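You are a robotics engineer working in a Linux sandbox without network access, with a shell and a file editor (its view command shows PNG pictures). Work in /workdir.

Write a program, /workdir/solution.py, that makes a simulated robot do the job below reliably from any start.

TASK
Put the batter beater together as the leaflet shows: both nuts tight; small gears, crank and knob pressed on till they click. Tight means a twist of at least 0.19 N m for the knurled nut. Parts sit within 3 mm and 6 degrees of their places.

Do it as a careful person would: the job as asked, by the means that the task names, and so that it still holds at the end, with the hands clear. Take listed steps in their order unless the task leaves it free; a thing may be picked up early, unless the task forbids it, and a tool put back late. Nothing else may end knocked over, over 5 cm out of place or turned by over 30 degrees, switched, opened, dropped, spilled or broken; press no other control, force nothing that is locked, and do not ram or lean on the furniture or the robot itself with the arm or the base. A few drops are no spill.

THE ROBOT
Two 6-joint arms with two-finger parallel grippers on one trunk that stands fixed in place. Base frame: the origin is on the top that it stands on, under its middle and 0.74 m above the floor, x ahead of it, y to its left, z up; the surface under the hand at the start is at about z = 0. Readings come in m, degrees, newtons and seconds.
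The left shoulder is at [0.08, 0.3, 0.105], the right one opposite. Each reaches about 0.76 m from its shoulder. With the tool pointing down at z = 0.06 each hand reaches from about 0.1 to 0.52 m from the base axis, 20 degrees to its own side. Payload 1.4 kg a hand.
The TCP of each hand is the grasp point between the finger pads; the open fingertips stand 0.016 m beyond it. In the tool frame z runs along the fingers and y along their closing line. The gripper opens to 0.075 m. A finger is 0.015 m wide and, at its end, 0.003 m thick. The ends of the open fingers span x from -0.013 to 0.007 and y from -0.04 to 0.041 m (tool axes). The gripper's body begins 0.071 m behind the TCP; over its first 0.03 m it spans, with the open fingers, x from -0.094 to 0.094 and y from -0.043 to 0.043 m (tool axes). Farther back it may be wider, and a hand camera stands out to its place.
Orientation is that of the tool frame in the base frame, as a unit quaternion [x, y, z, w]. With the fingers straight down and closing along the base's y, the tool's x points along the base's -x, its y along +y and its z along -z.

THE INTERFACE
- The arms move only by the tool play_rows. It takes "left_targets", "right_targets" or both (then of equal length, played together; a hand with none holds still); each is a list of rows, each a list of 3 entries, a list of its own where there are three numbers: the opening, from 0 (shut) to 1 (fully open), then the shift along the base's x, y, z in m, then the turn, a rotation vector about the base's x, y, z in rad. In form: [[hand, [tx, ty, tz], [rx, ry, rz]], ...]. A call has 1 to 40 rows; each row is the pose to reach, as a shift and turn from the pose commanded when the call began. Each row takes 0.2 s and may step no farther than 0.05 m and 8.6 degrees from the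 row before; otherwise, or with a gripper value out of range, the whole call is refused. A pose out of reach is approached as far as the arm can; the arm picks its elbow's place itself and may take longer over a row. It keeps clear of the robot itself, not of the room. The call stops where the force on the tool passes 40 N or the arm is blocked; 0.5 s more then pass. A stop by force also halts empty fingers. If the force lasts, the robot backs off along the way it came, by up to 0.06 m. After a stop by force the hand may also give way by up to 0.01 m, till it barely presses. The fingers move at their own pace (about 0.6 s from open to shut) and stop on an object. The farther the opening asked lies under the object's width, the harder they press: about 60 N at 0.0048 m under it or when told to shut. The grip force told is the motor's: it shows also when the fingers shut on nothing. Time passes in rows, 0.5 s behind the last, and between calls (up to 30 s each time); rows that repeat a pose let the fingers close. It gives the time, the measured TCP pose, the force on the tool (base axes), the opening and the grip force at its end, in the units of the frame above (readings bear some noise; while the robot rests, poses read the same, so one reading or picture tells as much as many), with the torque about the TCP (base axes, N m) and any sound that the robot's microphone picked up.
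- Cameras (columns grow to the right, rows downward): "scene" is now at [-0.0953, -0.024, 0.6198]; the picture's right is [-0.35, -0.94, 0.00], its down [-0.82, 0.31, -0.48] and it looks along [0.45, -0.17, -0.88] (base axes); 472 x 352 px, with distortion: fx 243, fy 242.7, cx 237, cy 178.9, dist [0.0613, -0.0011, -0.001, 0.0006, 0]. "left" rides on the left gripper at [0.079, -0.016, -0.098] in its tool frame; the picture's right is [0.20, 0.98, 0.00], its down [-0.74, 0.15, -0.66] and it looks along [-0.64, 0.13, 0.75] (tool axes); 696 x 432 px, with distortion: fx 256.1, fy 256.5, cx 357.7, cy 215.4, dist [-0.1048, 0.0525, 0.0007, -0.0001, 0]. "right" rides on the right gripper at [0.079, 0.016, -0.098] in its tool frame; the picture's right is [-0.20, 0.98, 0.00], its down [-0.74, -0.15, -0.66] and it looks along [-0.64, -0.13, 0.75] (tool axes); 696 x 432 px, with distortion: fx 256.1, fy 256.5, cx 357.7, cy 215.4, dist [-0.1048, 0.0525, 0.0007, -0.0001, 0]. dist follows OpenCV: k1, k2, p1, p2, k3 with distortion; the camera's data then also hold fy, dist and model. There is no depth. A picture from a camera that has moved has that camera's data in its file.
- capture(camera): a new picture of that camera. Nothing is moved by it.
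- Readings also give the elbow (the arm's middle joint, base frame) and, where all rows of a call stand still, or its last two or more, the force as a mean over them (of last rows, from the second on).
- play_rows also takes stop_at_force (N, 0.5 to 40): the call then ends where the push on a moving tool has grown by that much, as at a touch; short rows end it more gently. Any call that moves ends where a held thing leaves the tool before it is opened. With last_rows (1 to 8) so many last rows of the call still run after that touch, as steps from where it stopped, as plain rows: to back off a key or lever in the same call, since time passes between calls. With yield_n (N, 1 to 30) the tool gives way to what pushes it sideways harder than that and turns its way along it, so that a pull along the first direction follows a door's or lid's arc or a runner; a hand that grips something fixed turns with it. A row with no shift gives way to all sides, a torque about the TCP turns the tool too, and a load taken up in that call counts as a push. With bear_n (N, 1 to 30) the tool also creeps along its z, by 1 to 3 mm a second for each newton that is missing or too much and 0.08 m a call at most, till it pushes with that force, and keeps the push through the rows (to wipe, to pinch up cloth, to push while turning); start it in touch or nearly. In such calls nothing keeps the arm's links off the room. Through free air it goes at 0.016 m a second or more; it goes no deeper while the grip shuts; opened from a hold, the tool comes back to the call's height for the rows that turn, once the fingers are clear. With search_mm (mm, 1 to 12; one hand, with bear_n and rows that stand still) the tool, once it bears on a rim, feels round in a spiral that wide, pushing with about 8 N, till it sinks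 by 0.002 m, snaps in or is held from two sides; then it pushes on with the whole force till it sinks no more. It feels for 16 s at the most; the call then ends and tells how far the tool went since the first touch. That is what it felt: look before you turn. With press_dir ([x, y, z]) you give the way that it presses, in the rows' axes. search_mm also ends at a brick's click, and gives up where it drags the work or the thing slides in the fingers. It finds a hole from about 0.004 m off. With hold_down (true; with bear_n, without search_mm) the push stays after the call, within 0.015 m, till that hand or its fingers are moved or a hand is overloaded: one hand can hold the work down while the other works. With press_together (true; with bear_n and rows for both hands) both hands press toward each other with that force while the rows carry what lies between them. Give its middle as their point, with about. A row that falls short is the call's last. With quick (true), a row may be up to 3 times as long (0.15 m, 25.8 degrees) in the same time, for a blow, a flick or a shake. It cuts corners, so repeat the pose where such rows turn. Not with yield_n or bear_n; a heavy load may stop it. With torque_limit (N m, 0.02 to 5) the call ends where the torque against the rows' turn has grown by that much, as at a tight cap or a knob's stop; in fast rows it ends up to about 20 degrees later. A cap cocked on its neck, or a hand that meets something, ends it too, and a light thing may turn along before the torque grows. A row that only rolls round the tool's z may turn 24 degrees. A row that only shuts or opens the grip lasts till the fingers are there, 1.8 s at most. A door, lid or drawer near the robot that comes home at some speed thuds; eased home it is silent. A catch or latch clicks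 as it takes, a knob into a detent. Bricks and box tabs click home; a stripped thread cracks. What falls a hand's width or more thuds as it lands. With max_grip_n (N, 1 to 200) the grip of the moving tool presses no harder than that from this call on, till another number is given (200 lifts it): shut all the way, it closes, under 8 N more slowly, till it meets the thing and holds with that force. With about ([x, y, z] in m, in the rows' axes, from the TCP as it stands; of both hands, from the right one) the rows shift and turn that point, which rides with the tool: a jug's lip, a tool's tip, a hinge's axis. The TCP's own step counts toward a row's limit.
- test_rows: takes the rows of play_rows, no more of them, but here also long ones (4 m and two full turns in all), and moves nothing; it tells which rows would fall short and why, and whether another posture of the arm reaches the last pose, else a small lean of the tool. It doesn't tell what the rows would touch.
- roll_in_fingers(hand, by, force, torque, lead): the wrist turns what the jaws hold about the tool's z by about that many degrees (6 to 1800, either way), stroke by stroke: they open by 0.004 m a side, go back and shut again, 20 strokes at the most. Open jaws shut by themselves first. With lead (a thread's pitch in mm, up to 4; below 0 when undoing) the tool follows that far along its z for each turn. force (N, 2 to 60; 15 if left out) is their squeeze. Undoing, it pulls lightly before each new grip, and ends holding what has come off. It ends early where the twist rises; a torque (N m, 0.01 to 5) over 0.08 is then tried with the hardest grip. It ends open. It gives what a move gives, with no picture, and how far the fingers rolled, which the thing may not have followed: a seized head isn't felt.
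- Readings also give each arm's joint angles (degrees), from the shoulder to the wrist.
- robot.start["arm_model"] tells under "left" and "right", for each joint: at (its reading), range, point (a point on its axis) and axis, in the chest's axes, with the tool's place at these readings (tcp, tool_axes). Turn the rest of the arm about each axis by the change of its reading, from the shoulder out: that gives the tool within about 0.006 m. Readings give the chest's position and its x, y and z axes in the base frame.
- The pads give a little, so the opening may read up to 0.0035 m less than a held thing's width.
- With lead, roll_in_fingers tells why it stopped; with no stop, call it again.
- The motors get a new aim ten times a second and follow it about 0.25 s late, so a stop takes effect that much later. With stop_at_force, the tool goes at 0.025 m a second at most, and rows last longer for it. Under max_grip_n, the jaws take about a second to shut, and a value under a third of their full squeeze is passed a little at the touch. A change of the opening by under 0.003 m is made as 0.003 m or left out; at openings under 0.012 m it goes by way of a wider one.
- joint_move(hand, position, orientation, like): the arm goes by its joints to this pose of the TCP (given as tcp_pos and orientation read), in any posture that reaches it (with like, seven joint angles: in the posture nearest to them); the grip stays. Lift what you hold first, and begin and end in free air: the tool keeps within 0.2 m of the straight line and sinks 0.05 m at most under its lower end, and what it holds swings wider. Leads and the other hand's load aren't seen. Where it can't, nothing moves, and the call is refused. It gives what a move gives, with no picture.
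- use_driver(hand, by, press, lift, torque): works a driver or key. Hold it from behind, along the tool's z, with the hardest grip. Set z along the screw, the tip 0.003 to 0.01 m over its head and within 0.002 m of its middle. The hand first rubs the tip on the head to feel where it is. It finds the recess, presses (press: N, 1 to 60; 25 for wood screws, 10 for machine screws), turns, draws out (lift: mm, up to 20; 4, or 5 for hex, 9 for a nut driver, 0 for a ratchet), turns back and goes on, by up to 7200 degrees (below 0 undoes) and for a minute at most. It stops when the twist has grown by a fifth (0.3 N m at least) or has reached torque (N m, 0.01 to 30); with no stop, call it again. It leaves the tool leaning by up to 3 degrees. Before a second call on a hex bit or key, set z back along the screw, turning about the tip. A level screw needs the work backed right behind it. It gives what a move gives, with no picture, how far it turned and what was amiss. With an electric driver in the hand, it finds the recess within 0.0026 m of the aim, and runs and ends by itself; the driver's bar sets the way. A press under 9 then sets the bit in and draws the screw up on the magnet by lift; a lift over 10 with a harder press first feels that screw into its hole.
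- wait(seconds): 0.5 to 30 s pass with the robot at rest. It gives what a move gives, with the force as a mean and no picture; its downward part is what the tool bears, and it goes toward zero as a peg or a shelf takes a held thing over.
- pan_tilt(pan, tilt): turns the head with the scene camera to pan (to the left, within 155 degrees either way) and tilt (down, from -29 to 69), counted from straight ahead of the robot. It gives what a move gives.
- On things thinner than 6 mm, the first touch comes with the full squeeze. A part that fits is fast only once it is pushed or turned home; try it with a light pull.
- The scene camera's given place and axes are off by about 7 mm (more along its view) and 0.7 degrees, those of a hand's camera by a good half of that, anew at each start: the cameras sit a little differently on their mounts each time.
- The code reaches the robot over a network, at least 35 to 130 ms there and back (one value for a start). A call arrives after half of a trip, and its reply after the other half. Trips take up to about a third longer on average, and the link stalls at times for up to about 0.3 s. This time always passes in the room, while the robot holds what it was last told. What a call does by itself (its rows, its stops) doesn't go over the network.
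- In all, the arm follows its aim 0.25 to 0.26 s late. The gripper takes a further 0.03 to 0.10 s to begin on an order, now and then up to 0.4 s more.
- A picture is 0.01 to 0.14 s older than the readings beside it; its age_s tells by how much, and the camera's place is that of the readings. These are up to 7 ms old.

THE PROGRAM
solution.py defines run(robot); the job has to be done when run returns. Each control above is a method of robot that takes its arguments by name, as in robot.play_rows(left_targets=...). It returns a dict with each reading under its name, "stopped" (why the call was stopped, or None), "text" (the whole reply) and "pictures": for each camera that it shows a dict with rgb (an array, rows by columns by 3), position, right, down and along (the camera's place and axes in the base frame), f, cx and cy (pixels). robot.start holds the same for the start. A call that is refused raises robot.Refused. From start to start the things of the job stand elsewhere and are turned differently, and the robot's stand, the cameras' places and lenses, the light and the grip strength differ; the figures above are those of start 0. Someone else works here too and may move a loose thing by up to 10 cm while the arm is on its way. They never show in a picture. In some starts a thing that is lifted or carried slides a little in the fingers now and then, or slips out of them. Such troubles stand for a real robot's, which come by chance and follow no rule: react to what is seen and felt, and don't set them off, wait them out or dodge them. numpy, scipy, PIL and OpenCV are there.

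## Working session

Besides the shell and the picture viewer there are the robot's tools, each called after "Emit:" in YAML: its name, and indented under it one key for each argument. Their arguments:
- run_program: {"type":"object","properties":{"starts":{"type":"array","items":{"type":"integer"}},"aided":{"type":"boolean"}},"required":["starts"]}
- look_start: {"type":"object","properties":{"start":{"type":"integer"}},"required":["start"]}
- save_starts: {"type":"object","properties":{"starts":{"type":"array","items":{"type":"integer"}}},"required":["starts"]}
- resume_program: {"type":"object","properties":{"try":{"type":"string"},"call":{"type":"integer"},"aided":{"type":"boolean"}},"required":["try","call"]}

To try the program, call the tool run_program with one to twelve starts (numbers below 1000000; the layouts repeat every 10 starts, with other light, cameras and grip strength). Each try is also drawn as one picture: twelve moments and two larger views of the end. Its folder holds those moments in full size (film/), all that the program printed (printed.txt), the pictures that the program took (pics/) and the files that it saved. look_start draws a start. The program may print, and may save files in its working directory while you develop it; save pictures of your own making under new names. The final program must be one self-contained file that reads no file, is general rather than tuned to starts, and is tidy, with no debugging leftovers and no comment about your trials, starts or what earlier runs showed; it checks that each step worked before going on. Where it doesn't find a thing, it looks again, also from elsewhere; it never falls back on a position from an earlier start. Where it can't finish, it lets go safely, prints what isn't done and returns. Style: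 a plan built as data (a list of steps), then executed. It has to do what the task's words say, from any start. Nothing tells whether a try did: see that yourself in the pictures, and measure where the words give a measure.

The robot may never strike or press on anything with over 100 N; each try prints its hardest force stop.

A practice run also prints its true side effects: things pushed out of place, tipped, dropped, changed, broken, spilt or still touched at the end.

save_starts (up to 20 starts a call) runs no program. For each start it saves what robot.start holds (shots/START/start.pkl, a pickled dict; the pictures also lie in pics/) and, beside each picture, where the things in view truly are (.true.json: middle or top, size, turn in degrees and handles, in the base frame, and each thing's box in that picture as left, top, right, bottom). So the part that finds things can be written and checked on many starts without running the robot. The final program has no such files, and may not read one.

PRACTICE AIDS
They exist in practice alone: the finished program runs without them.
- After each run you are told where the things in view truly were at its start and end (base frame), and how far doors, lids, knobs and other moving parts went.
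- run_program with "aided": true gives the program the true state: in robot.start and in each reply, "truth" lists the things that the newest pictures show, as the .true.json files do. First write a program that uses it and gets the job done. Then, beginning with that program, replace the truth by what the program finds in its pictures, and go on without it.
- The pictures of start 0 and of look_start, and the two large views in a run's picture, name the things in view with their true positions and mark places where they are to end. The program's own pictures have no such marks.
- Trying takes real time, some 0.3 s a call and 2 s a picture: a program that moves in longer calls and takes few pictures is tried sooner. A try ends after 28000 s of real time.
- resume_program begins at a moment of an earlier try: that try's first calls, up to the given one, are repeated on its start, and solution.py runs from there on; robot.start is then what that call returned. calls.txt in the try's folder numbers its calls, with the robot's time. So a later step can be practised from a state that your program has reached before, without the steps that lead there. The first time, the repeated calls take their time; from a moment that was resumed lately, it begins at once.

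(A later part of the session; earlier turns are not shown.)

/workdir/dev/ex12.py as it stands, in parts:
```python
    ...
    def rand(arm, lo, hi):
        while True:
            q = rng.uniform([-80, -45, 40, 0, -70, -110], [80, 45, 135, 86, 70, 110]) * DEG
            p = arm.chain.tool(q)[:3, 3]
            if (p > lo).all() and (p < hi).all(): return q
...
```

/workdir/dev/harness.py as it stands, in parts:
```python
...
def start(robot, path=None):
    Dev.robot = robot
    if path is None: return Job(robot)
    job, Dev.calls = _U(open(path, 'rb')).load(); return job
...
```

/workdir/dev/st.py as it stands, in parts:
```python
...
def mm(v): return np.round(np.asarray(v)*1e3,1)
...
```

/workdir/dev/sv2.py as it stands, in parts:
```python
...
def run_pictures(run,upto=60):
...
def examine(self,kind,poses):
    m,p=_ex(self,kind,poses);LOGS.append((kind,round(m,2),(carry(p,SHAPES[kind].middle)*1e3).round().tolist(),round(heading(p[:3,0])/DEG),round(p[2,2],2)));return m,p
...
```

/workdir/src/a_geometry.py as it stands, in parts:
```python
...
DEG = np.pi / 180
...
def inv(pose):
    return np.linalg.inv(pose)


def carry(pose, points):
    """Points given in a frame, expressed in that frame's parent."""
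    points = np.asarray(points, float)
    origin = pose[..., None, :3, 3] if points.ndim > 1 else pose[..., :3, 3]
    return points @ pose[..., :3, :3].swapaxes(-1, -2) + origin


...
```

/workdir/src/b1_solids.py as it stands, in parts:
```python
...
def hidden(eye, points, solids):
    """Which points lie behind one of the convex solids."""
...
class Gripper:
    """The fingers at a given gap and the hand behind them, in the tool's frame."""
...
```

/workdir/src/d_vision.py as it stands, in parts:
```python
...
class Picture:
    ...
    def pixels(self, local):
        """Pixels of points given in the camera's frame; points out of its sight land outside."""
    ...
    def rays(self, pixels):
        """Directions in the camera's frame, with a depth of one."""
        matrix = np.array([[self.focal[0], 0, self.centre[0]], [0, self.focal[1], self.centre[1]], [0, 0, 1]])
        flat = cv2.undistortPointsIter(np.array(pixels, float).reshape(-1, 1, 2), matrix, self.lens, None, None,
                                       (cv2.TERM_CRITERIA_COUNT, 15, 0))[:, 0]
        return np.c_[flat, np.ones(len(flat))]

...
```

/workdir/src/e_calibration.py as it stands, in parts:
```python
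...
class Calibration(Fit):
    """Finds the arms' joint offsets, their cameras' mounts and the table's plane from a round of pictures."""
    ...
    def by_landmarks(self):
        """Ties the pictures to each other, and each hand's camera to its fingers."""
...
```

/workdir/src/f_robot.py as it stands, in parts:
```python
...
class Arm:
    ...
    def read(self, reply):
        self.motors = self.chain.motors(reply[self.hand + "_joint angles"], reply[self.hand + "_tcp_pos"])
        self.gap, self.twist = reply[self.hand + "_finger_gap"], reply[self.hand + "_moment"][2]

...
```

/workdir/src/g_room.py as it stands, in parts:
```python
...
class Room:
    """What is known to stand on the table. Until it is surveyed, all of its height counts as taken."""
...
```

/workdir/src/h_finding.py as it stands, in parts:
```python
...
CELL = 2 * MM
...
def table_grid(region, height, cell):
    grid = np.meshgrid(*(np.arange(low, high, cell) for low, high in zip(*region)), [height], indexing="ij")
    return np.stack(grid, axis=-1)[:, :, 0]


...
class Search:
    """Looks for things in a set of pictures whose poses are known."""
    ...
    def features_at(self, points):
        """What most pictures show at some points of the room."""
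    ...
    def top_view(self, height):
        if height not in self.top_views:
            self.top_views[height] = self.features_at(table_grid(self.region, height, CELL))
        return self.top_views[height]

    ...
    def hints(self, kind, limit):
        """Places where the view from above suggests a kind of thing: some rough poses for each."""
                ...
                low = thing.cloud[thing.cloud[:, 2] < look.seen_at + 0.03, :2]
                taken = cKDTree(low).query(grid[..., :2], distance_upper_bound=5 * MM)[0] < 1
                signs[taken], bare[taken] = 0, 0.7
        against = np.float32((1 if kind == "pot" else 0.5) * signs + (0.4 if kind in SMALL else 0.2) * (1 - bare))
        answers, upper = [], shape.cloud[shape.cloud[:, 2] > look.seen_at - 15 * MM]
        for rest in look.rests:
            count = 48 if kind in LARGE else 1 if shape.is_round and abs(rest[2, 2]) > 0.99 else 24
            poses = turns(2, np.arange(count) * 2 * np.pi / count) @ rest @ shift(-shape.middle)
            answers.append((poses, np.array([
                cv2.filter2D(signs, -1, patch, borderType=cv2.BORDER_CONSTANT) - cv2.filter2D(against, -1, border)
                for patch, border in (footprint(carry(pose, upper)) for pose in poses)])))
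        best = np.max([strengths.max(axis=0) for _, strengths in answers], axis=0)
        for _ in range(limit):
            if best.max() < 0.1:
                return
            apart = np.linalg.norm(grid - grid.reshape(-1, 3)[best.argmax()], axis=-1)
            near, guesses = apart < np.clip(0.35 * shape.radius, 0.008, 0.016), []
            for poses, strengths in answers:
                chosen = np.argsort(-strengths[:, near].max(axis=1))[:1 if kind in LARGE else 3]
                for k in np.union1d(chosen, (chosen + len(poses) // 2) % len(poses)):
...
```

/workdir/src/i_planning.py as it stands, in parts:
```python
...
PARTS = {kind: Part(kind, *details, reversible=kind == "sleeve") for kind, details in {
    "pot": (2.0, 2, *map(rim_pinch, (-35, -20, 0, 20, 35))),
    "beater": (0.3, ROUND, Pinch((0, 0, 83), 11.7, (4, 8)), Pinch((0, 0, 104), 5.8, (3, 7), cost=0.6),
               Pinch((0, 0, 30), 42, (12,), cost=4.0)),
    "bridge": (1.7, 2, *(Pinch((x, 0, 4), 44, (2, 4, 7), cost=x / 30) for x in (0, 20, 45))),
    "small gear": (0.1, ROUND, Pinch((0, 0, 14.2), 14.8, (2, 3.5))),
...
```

View /workdir/runs/022_start1/film.png

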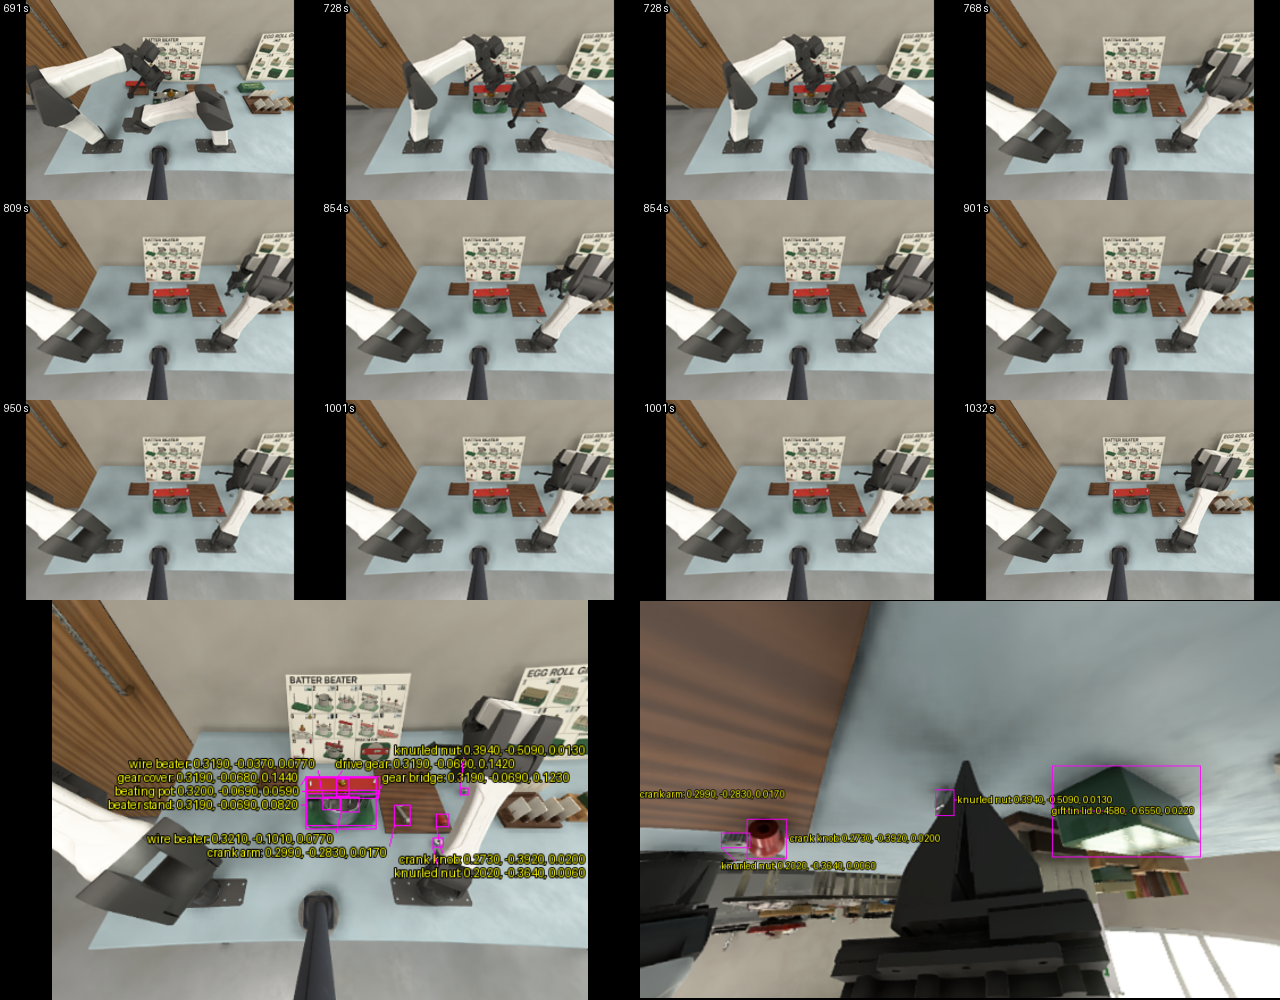

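```bash
cd /workdir
python3 - <<'E'
import sys; sys.path.insert(0,'dev')
from st import *
for kind in PARTS:
    part=PARTS[kind]; bad=[]
    for g in part.grasps:
        P=carry(inv(g.pose),part.shape.cloud); S=Gripper.SECTIONS
        back,inner=(np.interp(-P[:,2],-S[:,0],S[:,k]) for k in (1,2))
        y=np.abs(P[:,1]-0.6e-3)-g.width/2-inner
        out=np.max([P[:,2]-0.016,P[:,0]-0.006,back-P[:,0]],axis=0)
        sel=(y>1e-3)&(y<8e-3)
        d=out[sel].min() if sel.any() else 1
        if d<2.0e-3: bad.append((round(g.pitch/DEG),float(mm(g.width)),round(16-g.touch[2]*1e3,1),float(mm(d))))
    print(kind,len(part.grasps),len(bad),sorted(set(bad))[:40] if kind in('knob','small gear','beater') else sorted(set(bad))[:6])
E
grep -h -B1 CHECK runs/018_start*/log.txt runs/021_start1/log.txt | grep -v '^--' | paste - - | sed -E 's/\[[0-9]+ t[0-9]+ r[0-9]+\]//g; s/moved.*CHECK/CHECK/' | awk '{$1=$1};1' | cut -c8-100 | sort
```

```text
pot 46 0 []
beater 125 6 [(-110, 5.8, np.float64(3.0), 0.2), (-100, 5.8, np.float64(7.0), 1.1), (130, 5.8, np.float64(7.0), 0.7), (140, 5.8, np.float64(3.0), 0.6), (140, 5.8, np.float64(7.0), -1.1), (140, 11.7, np.float64(8.0), 1.1)]
bridge 296 0 []
small gear 23 18 [(-60, 14.8, np.float64(2.0), 0.1), (-50, 14.8, np.float64(2.0), 1.0), (-50, 14.8, np.float64(3.5), 1.1), (-40, 14.8, np.float64(2.0), 1.9), (-40, 14.8, np.float64(3.5), 0.9), (-30, 14.8, np.float64(2.0), 1.6), (-30, 14.8, np.float64(3.5), 1.2), (-20, 14.8, np.float64(3.5), 1.6), (-10, 14.8, np.float64(3.5), 1.9), (10, 14.8, np.float64(3.5), 1.5), (20, 14.8, np.float64(2.0), 1.8), (20, 14.8, np.float64(3.5), 1.0), (30, 14.8, np.float64(2.0), 1.4), (30, 14.8, np.float64(3.5), -0.1), (40, 14.8, np.float64(2.0), 0.4), (50, 14.8, np.float64(2.0), 0.8), (60, 14.8, np.float64(2.0), -0.1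), (80, 14.8, np.float64(2.0), -0.0)]
drive gear 56 1 [(110, 17.8, np.float64(7.0), 1.3)]
sleeve 58 0 []
cover 300 0 []
nut 29 0 []
crank 302 29 [(-140, 14.0, np.float64(4.0), 0.8), (-140, 14.0, np.float64(7.0), 1.4), (-130, 11.1, np.float64(4.0), 0.1), (-70, 5.8, np.float64(7.0), 1.7), (0, 14.0, np.float64(7.0), 0.7), (20, 5.8, np.float64(7.0), 1.4)]
knob 90 18 [(-140, 17.6, np.float64(7.0), 0.6), (-130, 17.6, np.float64(4.0), 1.0), (-130, 17.6, np.float64(7.0), -0.0), (-120, 17.6, np.float64(4.0), 1.5), (-120, 17.6, np.float64(7.0), 0.4), (-110, 17.6, np.float64(4.0), 1.1), (-110, 17.6, np.float64(7.0), 0.6), (-100, 17.6, np.float64(7.0), 1.7), (-80, 17.6, np.float64(7.0), 1.7), (-70, 17.6, np.float64(4.0), 1.9), (-70, 17.6, np.float64(7.0), 0.6), (-60, 17.6, np.float64(4.0), 0.5), (-60, 17.6, np.float64(7.0), -0.8), (-50, 17.6, np.float64(4.0), -1.2), (80, 17.6, np.float64(4.0), -1.8), (90, 17.6, np.float64(4.0), 0.6), (90, 17.6, np.float64(7.0), -0.7), (100, 17.6, np.float64(7.0), 1.5)]
beater 0.97 CHECK first beater [0.2 0.2 0.7] [ 0.1 -0.1 -0. ] stand[324, 128, 82]y-88.0t0 bea
beater 1.02 CHECK second beater [ 0.2 -0.5 0.5] [ 0.2 0.2 -0. ] stand[309, -79, 82]y-90.0t0 b
beater 1.04 CHECK first beater [-2.5 3.3 1. ] [ 1.6 1.2 -0. ] stand[319, -69, 82]y-88.0t0 bea
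beater 1.17 CHECK first beater [ 0.1 -1.1 0.9] [-0.7 -0.4 -0. ] stand[264, -140, 82]y-18.0t0 
beater 1.20 CHECK second beater [-0.6 -0.1 -0. ] [-0.2 0.3 0. ] stand[319, -69, 82]y-88.0t0 b
beater 1.21 CHECK second beater [-0.4 -0.3 0.8] [-0.2 0.1 -0. ] stand[264, -140, 82]y-18.0t0 
beater 1.31 CHECK second beater [-0.9 0.3 0.4] [-0.2 0.8 -0. ] stand[324, 128, 82]y-88.0t0 be
beater 1.36 CHECK first beater [ 0.6 -0.3 0.6] [-0. -0.3 -0. ] stand[309, -79, 82]y-90.0t0 be
bridge 1.02 CHECK bridge [-0.1 0.8 -0.2] [ 1.7 -0.2 -0.6] bridge[264, -140, 123]y-18.0t1
bridge 1.16 CHECK bridge [ 0.1 0.1 -0.4] [-0.7 -0. -0.1] bridge[309, -79, 123]y-90.0t0
bridge 1.19 CHECK bridge [-0.2 -0.1 -0.1] [ 0.4 -0.2 0. ] bridge[319, -69, 123]y-88.0t0
bridge 1.27 CHECK bridge [-0. -0.3 -0.4] [ 0.4 -0.1 -0. ] bridge[323, 128, 123]y92.0t0
cover 1.09 CHECK cover [-1.3 0. 0.1] [-0.1 -0. -0.1] cover[319, -68, 144]y-87.0t0
crank 1.40 CHECK crank [0.1 1.2 0.6] [1.5 0.1 0.7] arm[325, -96, 170]y-79.0t0
drive gear 1.09 CHECK drive gear [ 0.6 0.2 -0.1] [-0.2 0.1 -0. ] bridge[320, -69, 123]y-88.0t
nut 1.11 CHECK first nut [ 0.5 -0.5 1.5] [0.3 0.9 0. ] nut[323, -161, 154]y-132.0t0
pot 1.18 CHECK pot [ 0.2 -0. -0.3] [-0.1 -0.2 0. ] pot[324, 128, 59]y-88.0t0
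pot 1.27 CHECK pot [ 0.4 -0.6 -0.1] [-0. -0. -0.2] pot[310, -79, 59]y-90.0t0
pot 1.33 CHECK pot [ 0.1 -1. 0.1] [-0.2 -0.1 -0. ] pot[264, -140, 59]y-18.0t0
pot 1.40 CHECK pot [-0.2 0.1 -0. ] [-0.5 0.1 0.2] pot[320, -69, 59]y-88.0t0
sleeve 1.38 CHECK second sleeve [ 0.9 0. -0.1] [-0.7 0.3 0. ] sleeve[315, 22, 130]y-24.0t1 sl
sleeve 1.42 CHECK first sleeve [-0.4 -0.5 -0.4] [0.2 0. 0. ] sleeve[323, -160, 130]y123.0t1
small gear 0.93 CHECK first small gear [ 0.4 -1.4 0.1] [-1.3 0.6 0. ] bridge[310, -79, 123]y-
small gear 1.16 CHECK first small gear [0.1 0.8 0.3] [ 0.4 0. -0. ] bridge[319, -69, 123]y-88
small gear 1.22 CHECK second small gear [0.4 0.7 0.4] [0.7 0.3 0. ] bridge[320, -69, 123]y-88
```

```bash
cd /workdir; cat src/d_vision.py
```

```text
# ---------------------------------------------------------------- pictures and fitting

class Picture:
    """One camera's picture with its lens, and what the arms did when it was taken."""

    def __init__(self, camera, data):
        self.camera, self.joints, self.gaps = camera, {}, {}
        self.rgb = np.asarray(data["rgb"], np.uint8)
        self.size = np.array(self.rgb.shape[1::-1])
        self.focal = np.array([data["f"], data.get("fy", data["f"])])
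        self.centre = np.array([data["cx"], data["cy"]])
        self.lens = np.array(data.get("dist", np.zeros(5)), float)
        self.pose = shift(data["position"])
        self.pose[:3, :3] = Rotation.from_matrix(np.c_[data["right"], data["down"], data["along"]]).as_matrix()
        self.slopes = self.features = None
        self.blockers = np.zeros((0, FACES, 4))

    def pixels(self, local):
        """Pixels of points given in the camera's frame; points out of its sight land outside."""
        flat = local[..., :2] / np.maximum(local[..., 2:], 1e-3)
        flat = flat / np.maximum(1, np.linalg.norm(flat, axis=-1, keepdims=True) / 2)
        a, b = flat[..., 0], flat[..., 1]
        k1, k2, p1, p2, k3 = self.lens
        square = a * a + b * b
        scale = 1 + square * (k1 + square * (k2 + square * k3))
        bent = [a * scale + 2 * p1 * a * b + p2 * (square + 2 * a * a),
                b * scale + p1 * (square + 2 * b * b) + 2 * p2 * a * b]
        return np.where(local[..., 2:] > 0.01, np.stack(bent, axis=-1) * self.focal + self.centre, -1e3)

    def project(self, points):
        return self.pixels(carry(inv(self.pose), points))

    def rays(self, pixels):
        """Directions in the camera's frame, with a depth of one."""
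        matrix = np.array([[self.focal[0], 0, self.centre[0]], [0, self.focal[1], self.centre[1]], [0, 0, 1]])
        flat = cv2.undistortPointsIter(np.array(pixels, float).reshape(-1, 1, 2), matrix, self.lens, None, None,
                                       (cv2.TERM_CRITERIA_COUNT, 15, 0))[:, 0]
        return np.c_[flat, np.ones(len(flat))]

    def shows(self, pixels, margin=4):
        return ((pixels > margin) & (pixels < self.size - 1 - margin)).all(axis=-1)

    def covered(self, solids, margin):
        """Which pixels show one of the solids, or lie within a margin of those."""
        grid = np.mgrid[2:self.size[1]:4, 2:self.size[0]:4][::-1].reshape(2, -1).T
        mask = hidden(self.pose[:3, 3], carry(self.pose, self.rays(grid)), solids).reshape(len(range(2, self.size[1], 4)), -1)
        mask = cv2.resize(np.uint8(mask), tuple(self.size), interpolation=cv2.INTER_NEAREST)
        return cv2.dilate(mask, cv2.getStructuringElement(cv2.MORPH_ELLIPSE, (2 * margin + 1,) * 2)) > 0

    def prepare(self):
        """Colour gradients, and a map of edge directions that is alike for faint and strong edges."""
        if self.slopes is None:
            image = cv2.GaussianBlur(self.rgb.astype(np.float32), (0, 0), 0.6)
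            image *= 130 / max(np.percentile(image, 70), 1)
            self.slopes = [cv2.Scharr(image, cv2.CV_32F, dx, 1 - dx) / 32 for dx in (1, 0)]
            across, down = self.slopes
            xx, yy, xy = (cv2.GaussianBlur((a * b).sum(axis=2), (0, 0), 0.6)
                          for a, b in ((across, across), (down, down), (across, down)))
            scale = 0.5 * (xx + yy) + 0.5 * cv2.dilate(xx + yy, np.ones((3, 3), np.uint8)) + 25
            self.grain = np.dstack([(xx - yy) / scale, 2 * xy / scale])

    def agreement(self, pixels, normals):
        """From -1 to 1: how well the picture has an edge with that normal at those pixels."""
        self.prepare()
        grain = sample(self.grain, pixels)
        return grain[..., 0] * (normals[:, 0] ** 2 - normals[:, 1] ** 2) + 2 * grain[..., 1] * normals.prod(axis=1)

    def crossings(self, pixels, normals, reach):
        """Offsets in pixels and strengths of the clearest edges along each normal."""
        self.prepare()
        offsets = np.arange(-reach - 0.5, reach + 0.6, 0.5)
        line = pixels[:, None] + offsets[:, None] * normals[:, None]
        tangents = (normals @ [[0, 1], [-1, 0]])[:, None]
        across, down = (sum(sample(slope, line + k * tangents) for k in (-1, 0, 1)) / 3 for slope in self.slopes)
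        nx, ny = normals.T[:, :, None, None]
        strength = np.linalg.norm(across * nx + down * ny, axis=2)
        skew = np.linalg.norm(across * ny - down * nx, axis=2)[:, 1:-1]
        before, here, after = strength[:, :-2], strength[:, 1:-1], strength[:, 2:]
        place = offsets[1:-1] + 0.25 * (before - after) / np.minimum(before - 2 * here + after, -1e-6)
        clear = np.maximum(here ** 2 - 2 * skew ** 2 - 2, 0) / (here ** 2 + 30) * ((here > before) & (here >= after))
        best = np.argsort(-clear * np.exp(-0.5 * (offsets[1:-1] / reach) ** 2), axis=1)[:, :4]
        return np.take_along_axis(place.clip(-99, 99), best, 1), np.take_along_axis(clear, best, 1)


def sample(image, pixels):
    """Bilinear values of an image at an array of pixels."""
    flat = pixels.reshape(-1, 2).astype(np.float32)
    grid = np.vstack([flat, np.zeros((-len(flat) % 1024, 2), np.float32)]).reshape(-1, 1024, 2)
    values = cv2.remap(image, grid, None, cv2.INTER_LINEAR) if len(flat) else image[:0]
    return values.reshape((-1,) + image.shape[2:])[:len(flat)].reshape(pixels.shape[:-1] + image.shape[2:])


class Fit:
    """Finds the poses of cameras and things that best explain the edges in some pictures.

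    A frame is a list of factors: fixed poses, and small motions that are linear in the unknowns.
    The unknowns are scaled so that each is expected within about one of zero.
    """

    SPACING = 0.01

    def __init__(self):
        self.x = np.zeros(0)
        self.views, self.things = [], []
        self.information = None

    def loose(self, spread, joint=None):
        """A factor that moves by the six spreads (or the columns of a matrix) given, or about a joint's axis."""
        basis = np.asarray(spread, float)
        if joint is not None:
            basis = np.eye(6)[:, [3 + JOINT_AXES[joint]]] * basis
        elif basis.ndim == 1:
            basis = np.diag(basis)[:, basis > 0]
        index = len(self.x) + np.arange(basis.shape[1])
        self.x = np.r_[self.x, np.zeros(len(index))]
        return basis, index

    def motion(self, factor):
        basis, index = factor
        return basis @ self.x[index]

    def evaluate(self, frame):
        """A frame's pose, and its twist in the base frame for each unknown."""
        pose, twists = np.eye(4), np.zeros((6, len(self.x)))
        for factor in frame:
            if isinstance(factor, tuple):
                motion = self.motion(factor)
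                pose = pose @ shift(motion[:3])
                twists[:, factor[1]] += adjoint(pose) @ factor[0]
                pose = pose @ turn(motion[3:])
            else:
                pose = pose @ factor
        return pose, twists

    def pose(self, frame):
        return self.evaluate(frame)[0]

    def view(self, picture, frame):
        """Adds a picture with its camera's frame."""
        self.views.append((picture, frame))

    def thing(self, shape, frame, trust=1.0, only=None):
        """Adds a thing, seen by all pictures or only by some, and returns its number."""
        self.things.append((shape, frame, trust, only))
        return len(self.things) - 1

    def attention(self, points):
        """How much edges at these points of the room count."""
        return 1.0

    def trace(self, wanted):
        """For each picture and wanted thing: the visible edge points and how the unknowns move them."""
        placed = [self.evaluate(frame) for _, frame, _, _ in self.things]
        for picture, frame in self.views:
            camera, camera_twists = self.evaluate(frame)
            picture.pose, eye, back = camera, camera[:3, 3], inv(camera)
            present = [k for k, thing in enumerate(self.things) if thing[3] is None or picture in thing[3]]
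            bulky = [k for k in present if isinstance(self.things[k][0], Shape)]
            sight = {k: carry(placed[k][0], self.things[k][0].middle) - eye for k in bulky}
            width = {k: np.arcsin(min(1, self.things[k][0].radius / np.linalg.norm(sight[k]))) for k in bulky}
            for number in (k for k in wanted if k in present):
                (shape, _, trust, _), (pose, twists) = self.things[number], placed[number]
                if number in bulky and angle_between(sight[number], camera[:3, 2]) > 65 * DEG + width[number]:
                    continue
                rows = shape.edges(carry(inv(pose), eye), self.SPACING)
                points = carry(pose, rows[:, :3])
                keep = picture.shows(picture.pixels(carry(back, points)))
                if number in bulky:
                    solids = [moved_solids(self.things[k][0].solids, placed[k][0]) for k in bulky
                              if angle_between(sight[k], sight[number]) < width[k] + width[number]]
                    keep[keep] = ~hidden(eye, points[keep], np.concatenate([picture.blockers] + solids))
                if keep.sum() < 3:
                    continue
                rows, points = rows[keep], points[keep]
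                pixels = picture.pixels(carry(back, points))
                lens = (picture.pixels(carry(back, points + 1e-5 * np.eye(3)[:, None])) - pixels).transpose(1, 2, 0) / 1e-5
                along = np.einsum("nij,nj->ni", lens, rows[:, 3:6] @ pose[:3, :3].T)
                density = np.linalg.norm(along, axis=1) / np.linalg.norm(lens[:, 0], axis=1)
                yield dict(picture=picture, thing=number, pixels=pixels, rows=rows,
                           normals=unit(along) @ [[0, 1], [-1, 0]],
                           weights=trust * rows[:, 6] * np.minimum(density, 1) * self.attention(points),
                           lens=np.concatenate([lens, np.cross(points[:, None], lens)], axis=2),
                           twists=twists - camera_twists)

    def seek(self, numbers, index, rng, tries=1500, width=1.3):
        """Moves some unknowns to where these things' outlines agree best with the pictures; tells how well."""
        traces = list(self.trace(numbers))
        total = sum(len(trace["pixels"]) for trace in traces)
        parts = []
        for trace in traces:
            some = slice(None, None, 1 + total // 500)
            parts.append((trace, some, trace["lens"][some] @ trace["twists"][:, index]))
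        if not parts:
            return 0.0
        mass = sum(trace["weights"][some].sum() for trace, some, _ in parts)
        guesses = np.vstack([np.zeros(len(index)), width * rng.standard_normal((tries, len(index))) - self.x[index]])
        for scatter in (0.3, 0.15, 0.07, 0.03, 0):
            score = -0.004 * np.sum((guesses + self.x[index]) ** 2, axis=1)
            for trace, some, moves in parts:
                pixels = trace["pixels"][some] + np.tensordot(guesses, moves, (1, 2))
                score += trace["picture"].agreement(pixels, trace["normals"][some]) @ trace["weights"][some] / mass
            best = guesses[np.argsort(-score)[:tries // 75]]
            guesses = np.vstack([best, best.repeat(14, axis=0) + scatter * rng.standard_normal((14 * len(best), len(index)))])
        self.x[index] += best[0]
        return score.max()

    def refine(self, numbers=None, reaches=(3, 1.5), extra=None):
        """Draws the outlines onto the nearest edges; extra gives further information and its pull."""
        numbers = range(len(self.things)) if numbers is None else numbers
        for reach in reaches:
            prior, pull = np.eye(len(self.x)), -self.x
            if extra:
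                more = extra(self)
                prior, pull = prior + more[0], pull + more[1]
            groups = []
            for trace in self.trace(numbers):
                used = np.flatnonzero(np.abs(trace["twists"]).sum(axis=0) > 1e-12)
                moves = np.einsum("ni,nij->nj", trace["normals"], trace["lens"])
                groups.append((used, trace["twists"][:, used], moves, trace["weights"],
                               *trace["picture"].crossings(trace["pixels"], trace["normals"], reach + 1)))
            step = np.zeros(len(self.x))
            for blur in np.geomspace(0.7 * reach, max(0.55, 0.3 * reach), 5):
                information, gradient = prior.copy(), pull.copy()
                for used, twists, moves, weights, places, strengths in groups:
                    likely = strengths * np.exp(-0.5 * ((places - (moves @ (twists @ step[used]))[:, None]) / blur) ** 2)
                    likely *= (weights / (likely.sum(axis=1) + 0.15) / (blur ** 2 + 0.5))[:, None]
                    information[np.ix_(used, used)] += twists.T @ (moves.T * likely.sum(axis=1)) @ moves @ twists
                    gradient[used] += twists.T @ (moves.T @ (likely * places).sum(axis=1))
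                step = np.linalg.solve(information, gradient)
            self.x += step
            self.information = information

    def support(self, number):
        """How well a thing's outline is borne out (0 to 1), and how much of it is in sight."""
        total = mass = 0.0
        for trace in self.trace([number]):
            places, strengths = trace["picture"].crossings(trace["pixels"], trace["normals"], 1.5)
            total += (strengths * np.exp(-0.5 * (places / 0.9) ** 2)).max(axis=1) @ trace["weights"]
            mass += trace["weights"].sum()
        return total / max(mass, 1e-9), mass

    def doubt(self, frame, other, point):
        """Covariance of where a point of one frame lies against another frame."""
        (pose, twists), (_, others) = self.evaluate(frame), self.evaluate(other)
        twists = twists - others
        moves = twists[:3] + np.cross(twists[3:].T, carry(pose, point)).T
        return moves @ np.linalg.solve(self.information, moves.T)
```

```bash
cd /workdir; cat dev/sv2.py; /usr/bin/time -v python3 dev/sv2.py 018_start1 2>&1 | grep -v "^\s" | tail -20; grep -ho "| sta[0-9.]*\( pot[0-9.]*\)\?" runs/018_start*/log.txt runs/021_start1/log.txt | sort | awk '{print $2,$3}' | awk 'NR%6==1' | tr '\n' ';'
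```

```text
# offline replay of a run's survey: sv2.py run_startN [kinds to debug]
exec(open('/workdir/dev/det1.py').read().split("if __name__")[0])
def run_pictures(run,upto=60):
    R=pickle.load(open(f'/workdir/runs/{run}/rec.pkl','rb'));P=[];ch={h:Chain(h) for h in HANDS};drift={}
    caps=[int(l.split()[0]) for l in open(f'/workdir/runs/{run}/calls.txt') if 'capture' in l]
    files=sorted(f for f in glob.glob(f'/workdir/runs/{run}/pics/*.png') if '/000_' not in f)
    for c,f in zip(caps,files):
        if c>upto:break
        d=json.load(open(f[:-4]+'.json'));d['rgb']=cv2.imread(f)[...,::-1];cam=f.split('_')[-1][:-4];p=Picture(cam,d)
        for h in HANDS:
            r=[r for r in R if r[0]<=c and r[1]==h][-1];lag=r[4][-1]-r[6]
            p.joints[h]=r[6]-BACKLASH*np.tanh(lag/(.2*DEG))-SAG*STIFFNESS*lag;p.gaps[h]=r[7]
        if cam in HANDS:p.pose=ch[cam].tool(p.joints[cam])@ch[cam].mount
        P.append(p)
        if sum(q.camera=='scene' for q in P)==3:break
    return ch,P
_ex=Search.examine;LOGS=[]
def examine(self,kind,poses):
    m,p=_ex(self,kind,poses);LOGS.append((kind,round(m,2),(carry(p,SHAPES[kind].middle)*1e3).round().tolist(),round(heading(p[:3,0])/DEG),round(p[2,2],2)));return m,p
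Search.examine=examine
if __name__=='__main__':
    ch,P=run_pictures(sys.argv[1]);room=Room(None);room.level=0
    C=Calibration(ch,P);C.by_landmarks();Search(room,P).find(['stand']);C.level_by(room.first('stand'))
    for kinds in (LARGE,SMALL,SMALL):
        if any(map(room.lacks,kinds)):
            Search(room,P).find(kinds);C.by_things(room.things)
    print('lacks',[k for k in LOOKS if room.lacks(k)])
    for l in LOGS:
        if l[0] in sys.argv[2:] or (len(sys.argv)==2 and l[1]>.5):print(l)
    for p in P:p.slopes=p.grain=p.features=None
    pickle.dump((ch,P,[(t.kind,t.pose) for t in room.things]),open('/tmp/sv2.pkl','wb'))
bash: line 188: /usr/bin/time: No such file or directory
sta0.45 pot0.54;sta0.62 pot1.07;sta0.65 pot1.05;sta0.70 pot1.12;sta0.73 pot1.10;sta0.77 pot0.91;sta0.77 pot1.35;sta0.80 pot1.26;sta0.83 ;sta0.85 pot1.04;sta0.86 pot1.21;sta0.88 pot1.62;sta0.91 pot1.26;sta0.92 pot1.35;sta0.93 pot1.29;sta0.95 pot1.20;sta0.98 pot1.14;sta0.99 pot1.28;sta1.00 pot1.37;sta1.04 ;sta1.12 ;
```

```bash
cd /workdir; cp -r src /tmp/src_ctx5; python3 - <<'E'
import re
def sub(path, old, new, n=1):
    s=open(path).read(); assert s.count(old)>=1,(path,old); open(path,'w').write(s.replace(old,new) if n==0 else s.replace(old,new,n))
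v='src/d_vision.py'
sub(v,'''            self.slopes = [cv2.Scharr(image, cv2.CV_32F, dx, 1 - dx) / 32 for dx in (1, 0)]
            across, down = self.slopes
''','''            across, down = (cv2.Scharr(image, cv2.CV_32F, dx, 1 - dx) / 32 for dx in (1, 0))
''')
sub(v,'''            self.grain = np.dstack([(xx - yy) / scale, 2 * xy / scale])
''','''            self.slopes, self.grain = [packed(across), packed(down)], packed(np.dstack([(xx - yy) / scale, 2 * xy / scale]))
''')
sub(v,'''def sample(image, pixels):
    """Bilinear values of an image at an array of pixels."""
''','''def packed(image):
    """An image in sixty-fourths, which takes half the memory."""
    return np.int16(np.clip(64 * image, -32000, 32000).round())


def sample(image, pixels):
    """Bilinear values of a plain or packed image at an array of pixels."""
''')
sub(v,'''if len(flat) else image[:0]
''','''if len(flat) else image[:0]
    values = np.float32(values) / 64 if image.dtype == np.int16 else values
''')
h='src/h_finding.py'
sub(h,'''            self.top_views[height] = self.features_at(table_grid(self.region, height, CELL))
''','''            strips = np.array_split(table_grid(self.region, height, CELL), 8)
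            self.top_views[height] = np.vstack([self.features_at(strip) for strip in strips])
''')
E
python3 /tmp/mem.py
```

```text
import 90 MB peak 89 cpu 0.7
pics 111 MB peak 111 cpu 0.9
cal 189 MB peak 257 cpu 5.5
lm 272 MB peak 272 cpu 8.9
stand 407 MB peak 498 cpu 14.6
find 419 MB peak 539 cpu 43.4
things 419 MB peak 539 cpu 47.4
find 378 MB peak 539 cpu 69.1
things 385 MB peak 539 cpu 76.4
clutter 397 MB peak 539 cpu 78.2
end 297 MB peak 539 cpu 78.3
```

```bash
cd /workdir; cat > /tmp/mem2.py <<'E'
import tracemalloc,time,sys; sys.argv=['x','018_start1']
exec(open('/workdir/dev/sv2.py').read().split("if __name__=='__main__':\n    ch")[0])
ch,P=run_pictures(sys.argv[1]);room=Room(None);room.level=0
tracemalloc.start()
def T(t):
    c,p=tracemalloc.get_traced_memory();print(t,c>>20,p>>20,round(time.process_time(),1));tracemalloc.reset_peak()
C=Calibration(ch,P);T('cal');C.by_landmarks();T('lm')
S=Search(room,P);T('feat');S.top_view(.012);T('top');h=list(S.hints('stand',5));T('hints');S.examine('stand',h[0]);T('exam')
h=list(S.hints('crank',5));T('hints');S.examine('crank',h[0]);T('exam')
im=np.random.rand(432,696,3).astype(np.float32);px=np.random.rand(100000,2)*400
for a in (im,packed(im)):
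    t=time.process_time()
    for _ in range(20): sample(a,px)
    print(a.dtype,time.process_time()-t)
E
python3 /tmp/mem2.py; grep -n "def hidden" -A22 src/b1_solids.py
```

```text
cal 0 143 5.7
lm 93 114 18.3
feat 192 334 20.7
top 195 214 21.8
hints 195 283 23.4
exam 195 202 25.9
hints 195 283 27.8
exam 195 203 29.1
float32 0.022306919999998343
int16 0.03192730199999971
14:def hidden(eye, points, solids):
15-    """Which points lie behind one of the convex solids."""
16-    if not len(solids) or not len(points):
17-        return np.zeros(len(points), bool)
18-    planes = solids.reshape(-1, 4).astype(np.float32)
19-    rays = points - eye
20-    rays = (rays - 0.4 * MM * unit(rays)).astype(np.float32)
21-    slope = planes[:, :3] @ rays.T + np.float32(1e-12)
22-    reach = (-(planes[:, :3] @ eye + planes[:, 3]).astype(np.float32)[:, None] / slope).reshape(len(solids), FACES, -1)
23-    slope = slope.reshape(reach.shape)
24-    enter = np.where(slope < 0, reach, 0).max(axis=1)
25-    leave = np.where(slope > 0, reach, 1).min(axis=1)
26-    return (np.maximum(enter, 0) < np.minimum(leave, 1)).any(axis=0)
27-
28-
29-def moved_solids(solids, pose):
30-    return solids @ inv(pose)
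31-
32-
33-def box_corners(low, high):
34-    return np.array(list(itertools.product(*zip(low, high))), float)
35-
36-
```

```bash
cd /workdir; cat > dev/ed.py <<'E'
def sub(path, old, new, n=1):
    path='/workdir/src/'+path if '/' not in path else path
    s=open(path).read(); assert s.count(old)>=1,(path,old); assert n==0 or s.count(old)==1,('many',path,old); open(path,'w').write(s.replace(old,new))
E
PYTHONPATH=dev python3 - <<'E'
from ed import sub
sub('d_vision.py','''        grid = np.mgrid[2:self.size[1]:4, 2:self.size[0]:4][::-1].reshape(2, -1).T
        mask = hidden(self.pose[:3, 3], carry(self.pose, self.rays(grid)), solids).reshape(len(range(2, self.size[1], 4)), -1)
''','''        grid = np.mgrid[2:self.size[1]:4, 2:self.size[0]:4][::-1].transpose(1, 2, 0)
        mask = [hidden(self.pose[:3, 3], carry(self.pose, self.rays(row)), solids) for row in grid]
''')
sub('h_finding.py','''            answers.append((poses, np.array([
                cv2.filter2D(signs, -1, patch, borderType=cv2.BORDER_CONSTANT) - cv2.filter2D(against, -1, border)
                for patch, border in (footprint(carry(pose, upper)) for pose in poses)])))
''','''            strengths = np.empty((count, *signs.shape), np.float32)
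            for strength, (patch, border) in zip(strengths, (footprint(carry(pose, upper)) for pose in poses)):
                strength[:] = cv2.filter2D(signs, -1, patch, borderType=cv2.BORDER_CONSTANT) - cv2.filter2D(against, -1, border)
            answers.append((poses, strengths))
''')
E
python3 /tmp/mem.py;  python3 dev/sv2.py 018_start1 | cut -c1-100
```

```text
import 90 MB peak 90 cpu 0.6
pics 112 MB peak 111 cpu 0.9
cal 137 MB peak 198 cpu 5.1
lm 259 MB peak 259 cpu 8.7
stand 365 MB peak 404 cpu 14.4
find 387 MB peak 427 cpu 46.2
things 388 MB peak 427 cpu 50.0
find 372 MB peak 441 cpu 70.2
things 376 MB peak 441 cpu 76.6
clutter 391 MB peak 441 cpu 78.4
end 390 MB peak 441 cpu 78.4
lacks []
('stand', np.float64(1.0), [316.0, -72.0, 81.0], 92, np.float64(1.0))
('board', np.float64(0.95), [367.0, -321.0, 15.0], 0, np.float64(1.0))
('pot', np.float64(0.95), [266.0, 231.0, 46.0], -119, np.float64(1.0))
('cover', np.float64(1.06), [502.0, 151.0, 22.0], -90, np.float64(1.0))
('bridge', np.float64(1.05), [427.0, 151.0, 29.0], 90, np.float64(1.0))
('drive gear', np.float64(0.95), [484.0, -147.0, 23.0], 3, np.float64(1.0))
('knob', np.float64(0.91), [268.0, -397.0, 20.0], -88, np.float64(0.13))
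('knob', np.float64(0.9), [268.0, -397.0, 20.0], -89, np.float64(0.14))
('knob', np.float64(0.79), [268.0, -397.0, 20.0], -89, np.float64(0.13))
('sleeve', np.float64(1.1), [491.0, -13.0, 11.0], 1, np.float64(1.0))
('sleeve', np.float64(1.05), [456.0, -26.0, 11.0], -1, np.float64(1.0))
('small gear', np.float64(1.03), [149.0, -36.0, 8.0], 0, np.float64(1.0))
('small gear', np.float64(1.11), [188.0, -228.0, 9.0], -1, np.float64(1.0))
('nut', np.float64(0.55), [458.0, -29.0, 8.0], -56, np.float64(0.05))
('nut', np.float64(0.97), [426.0, -491.0, 7.0], -1, np.float64(1.0))
('nut', np.float64(0.55), [188.0, -228.0, 6.0], 0, np.float64(1.0))
('nut', np.float64(0.58), [149.0, -35.0, 7.0], 129, np.float64(0.03))
('nut', np.float64(0.52), [476.0, -475.0, 14.0], 126, np.float64(0.16))
('nut', np.float64(1.11), [196.0, -368.0, 7.0], -2, np.float64(1.0))
('beater', np.float64(1.39), [484.0, -485.0, 58.0], -2, np.float64(1.0))
('beater', np.float64(1.18), [353.0, -484.0, 58.0], -4, np.float64(1.0))
('crank', np.float64(0.86), [87.0, 541.0, 8.0], -180, np.float64(-0.0))
('crank', np.float64(0.52), [501.0, -486.0, 12.0], 135, np.float64(0.02))
('crank', np.float64(1.14), [294.0, -287.0, 18.0], 17, np.float64(0.03))
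```

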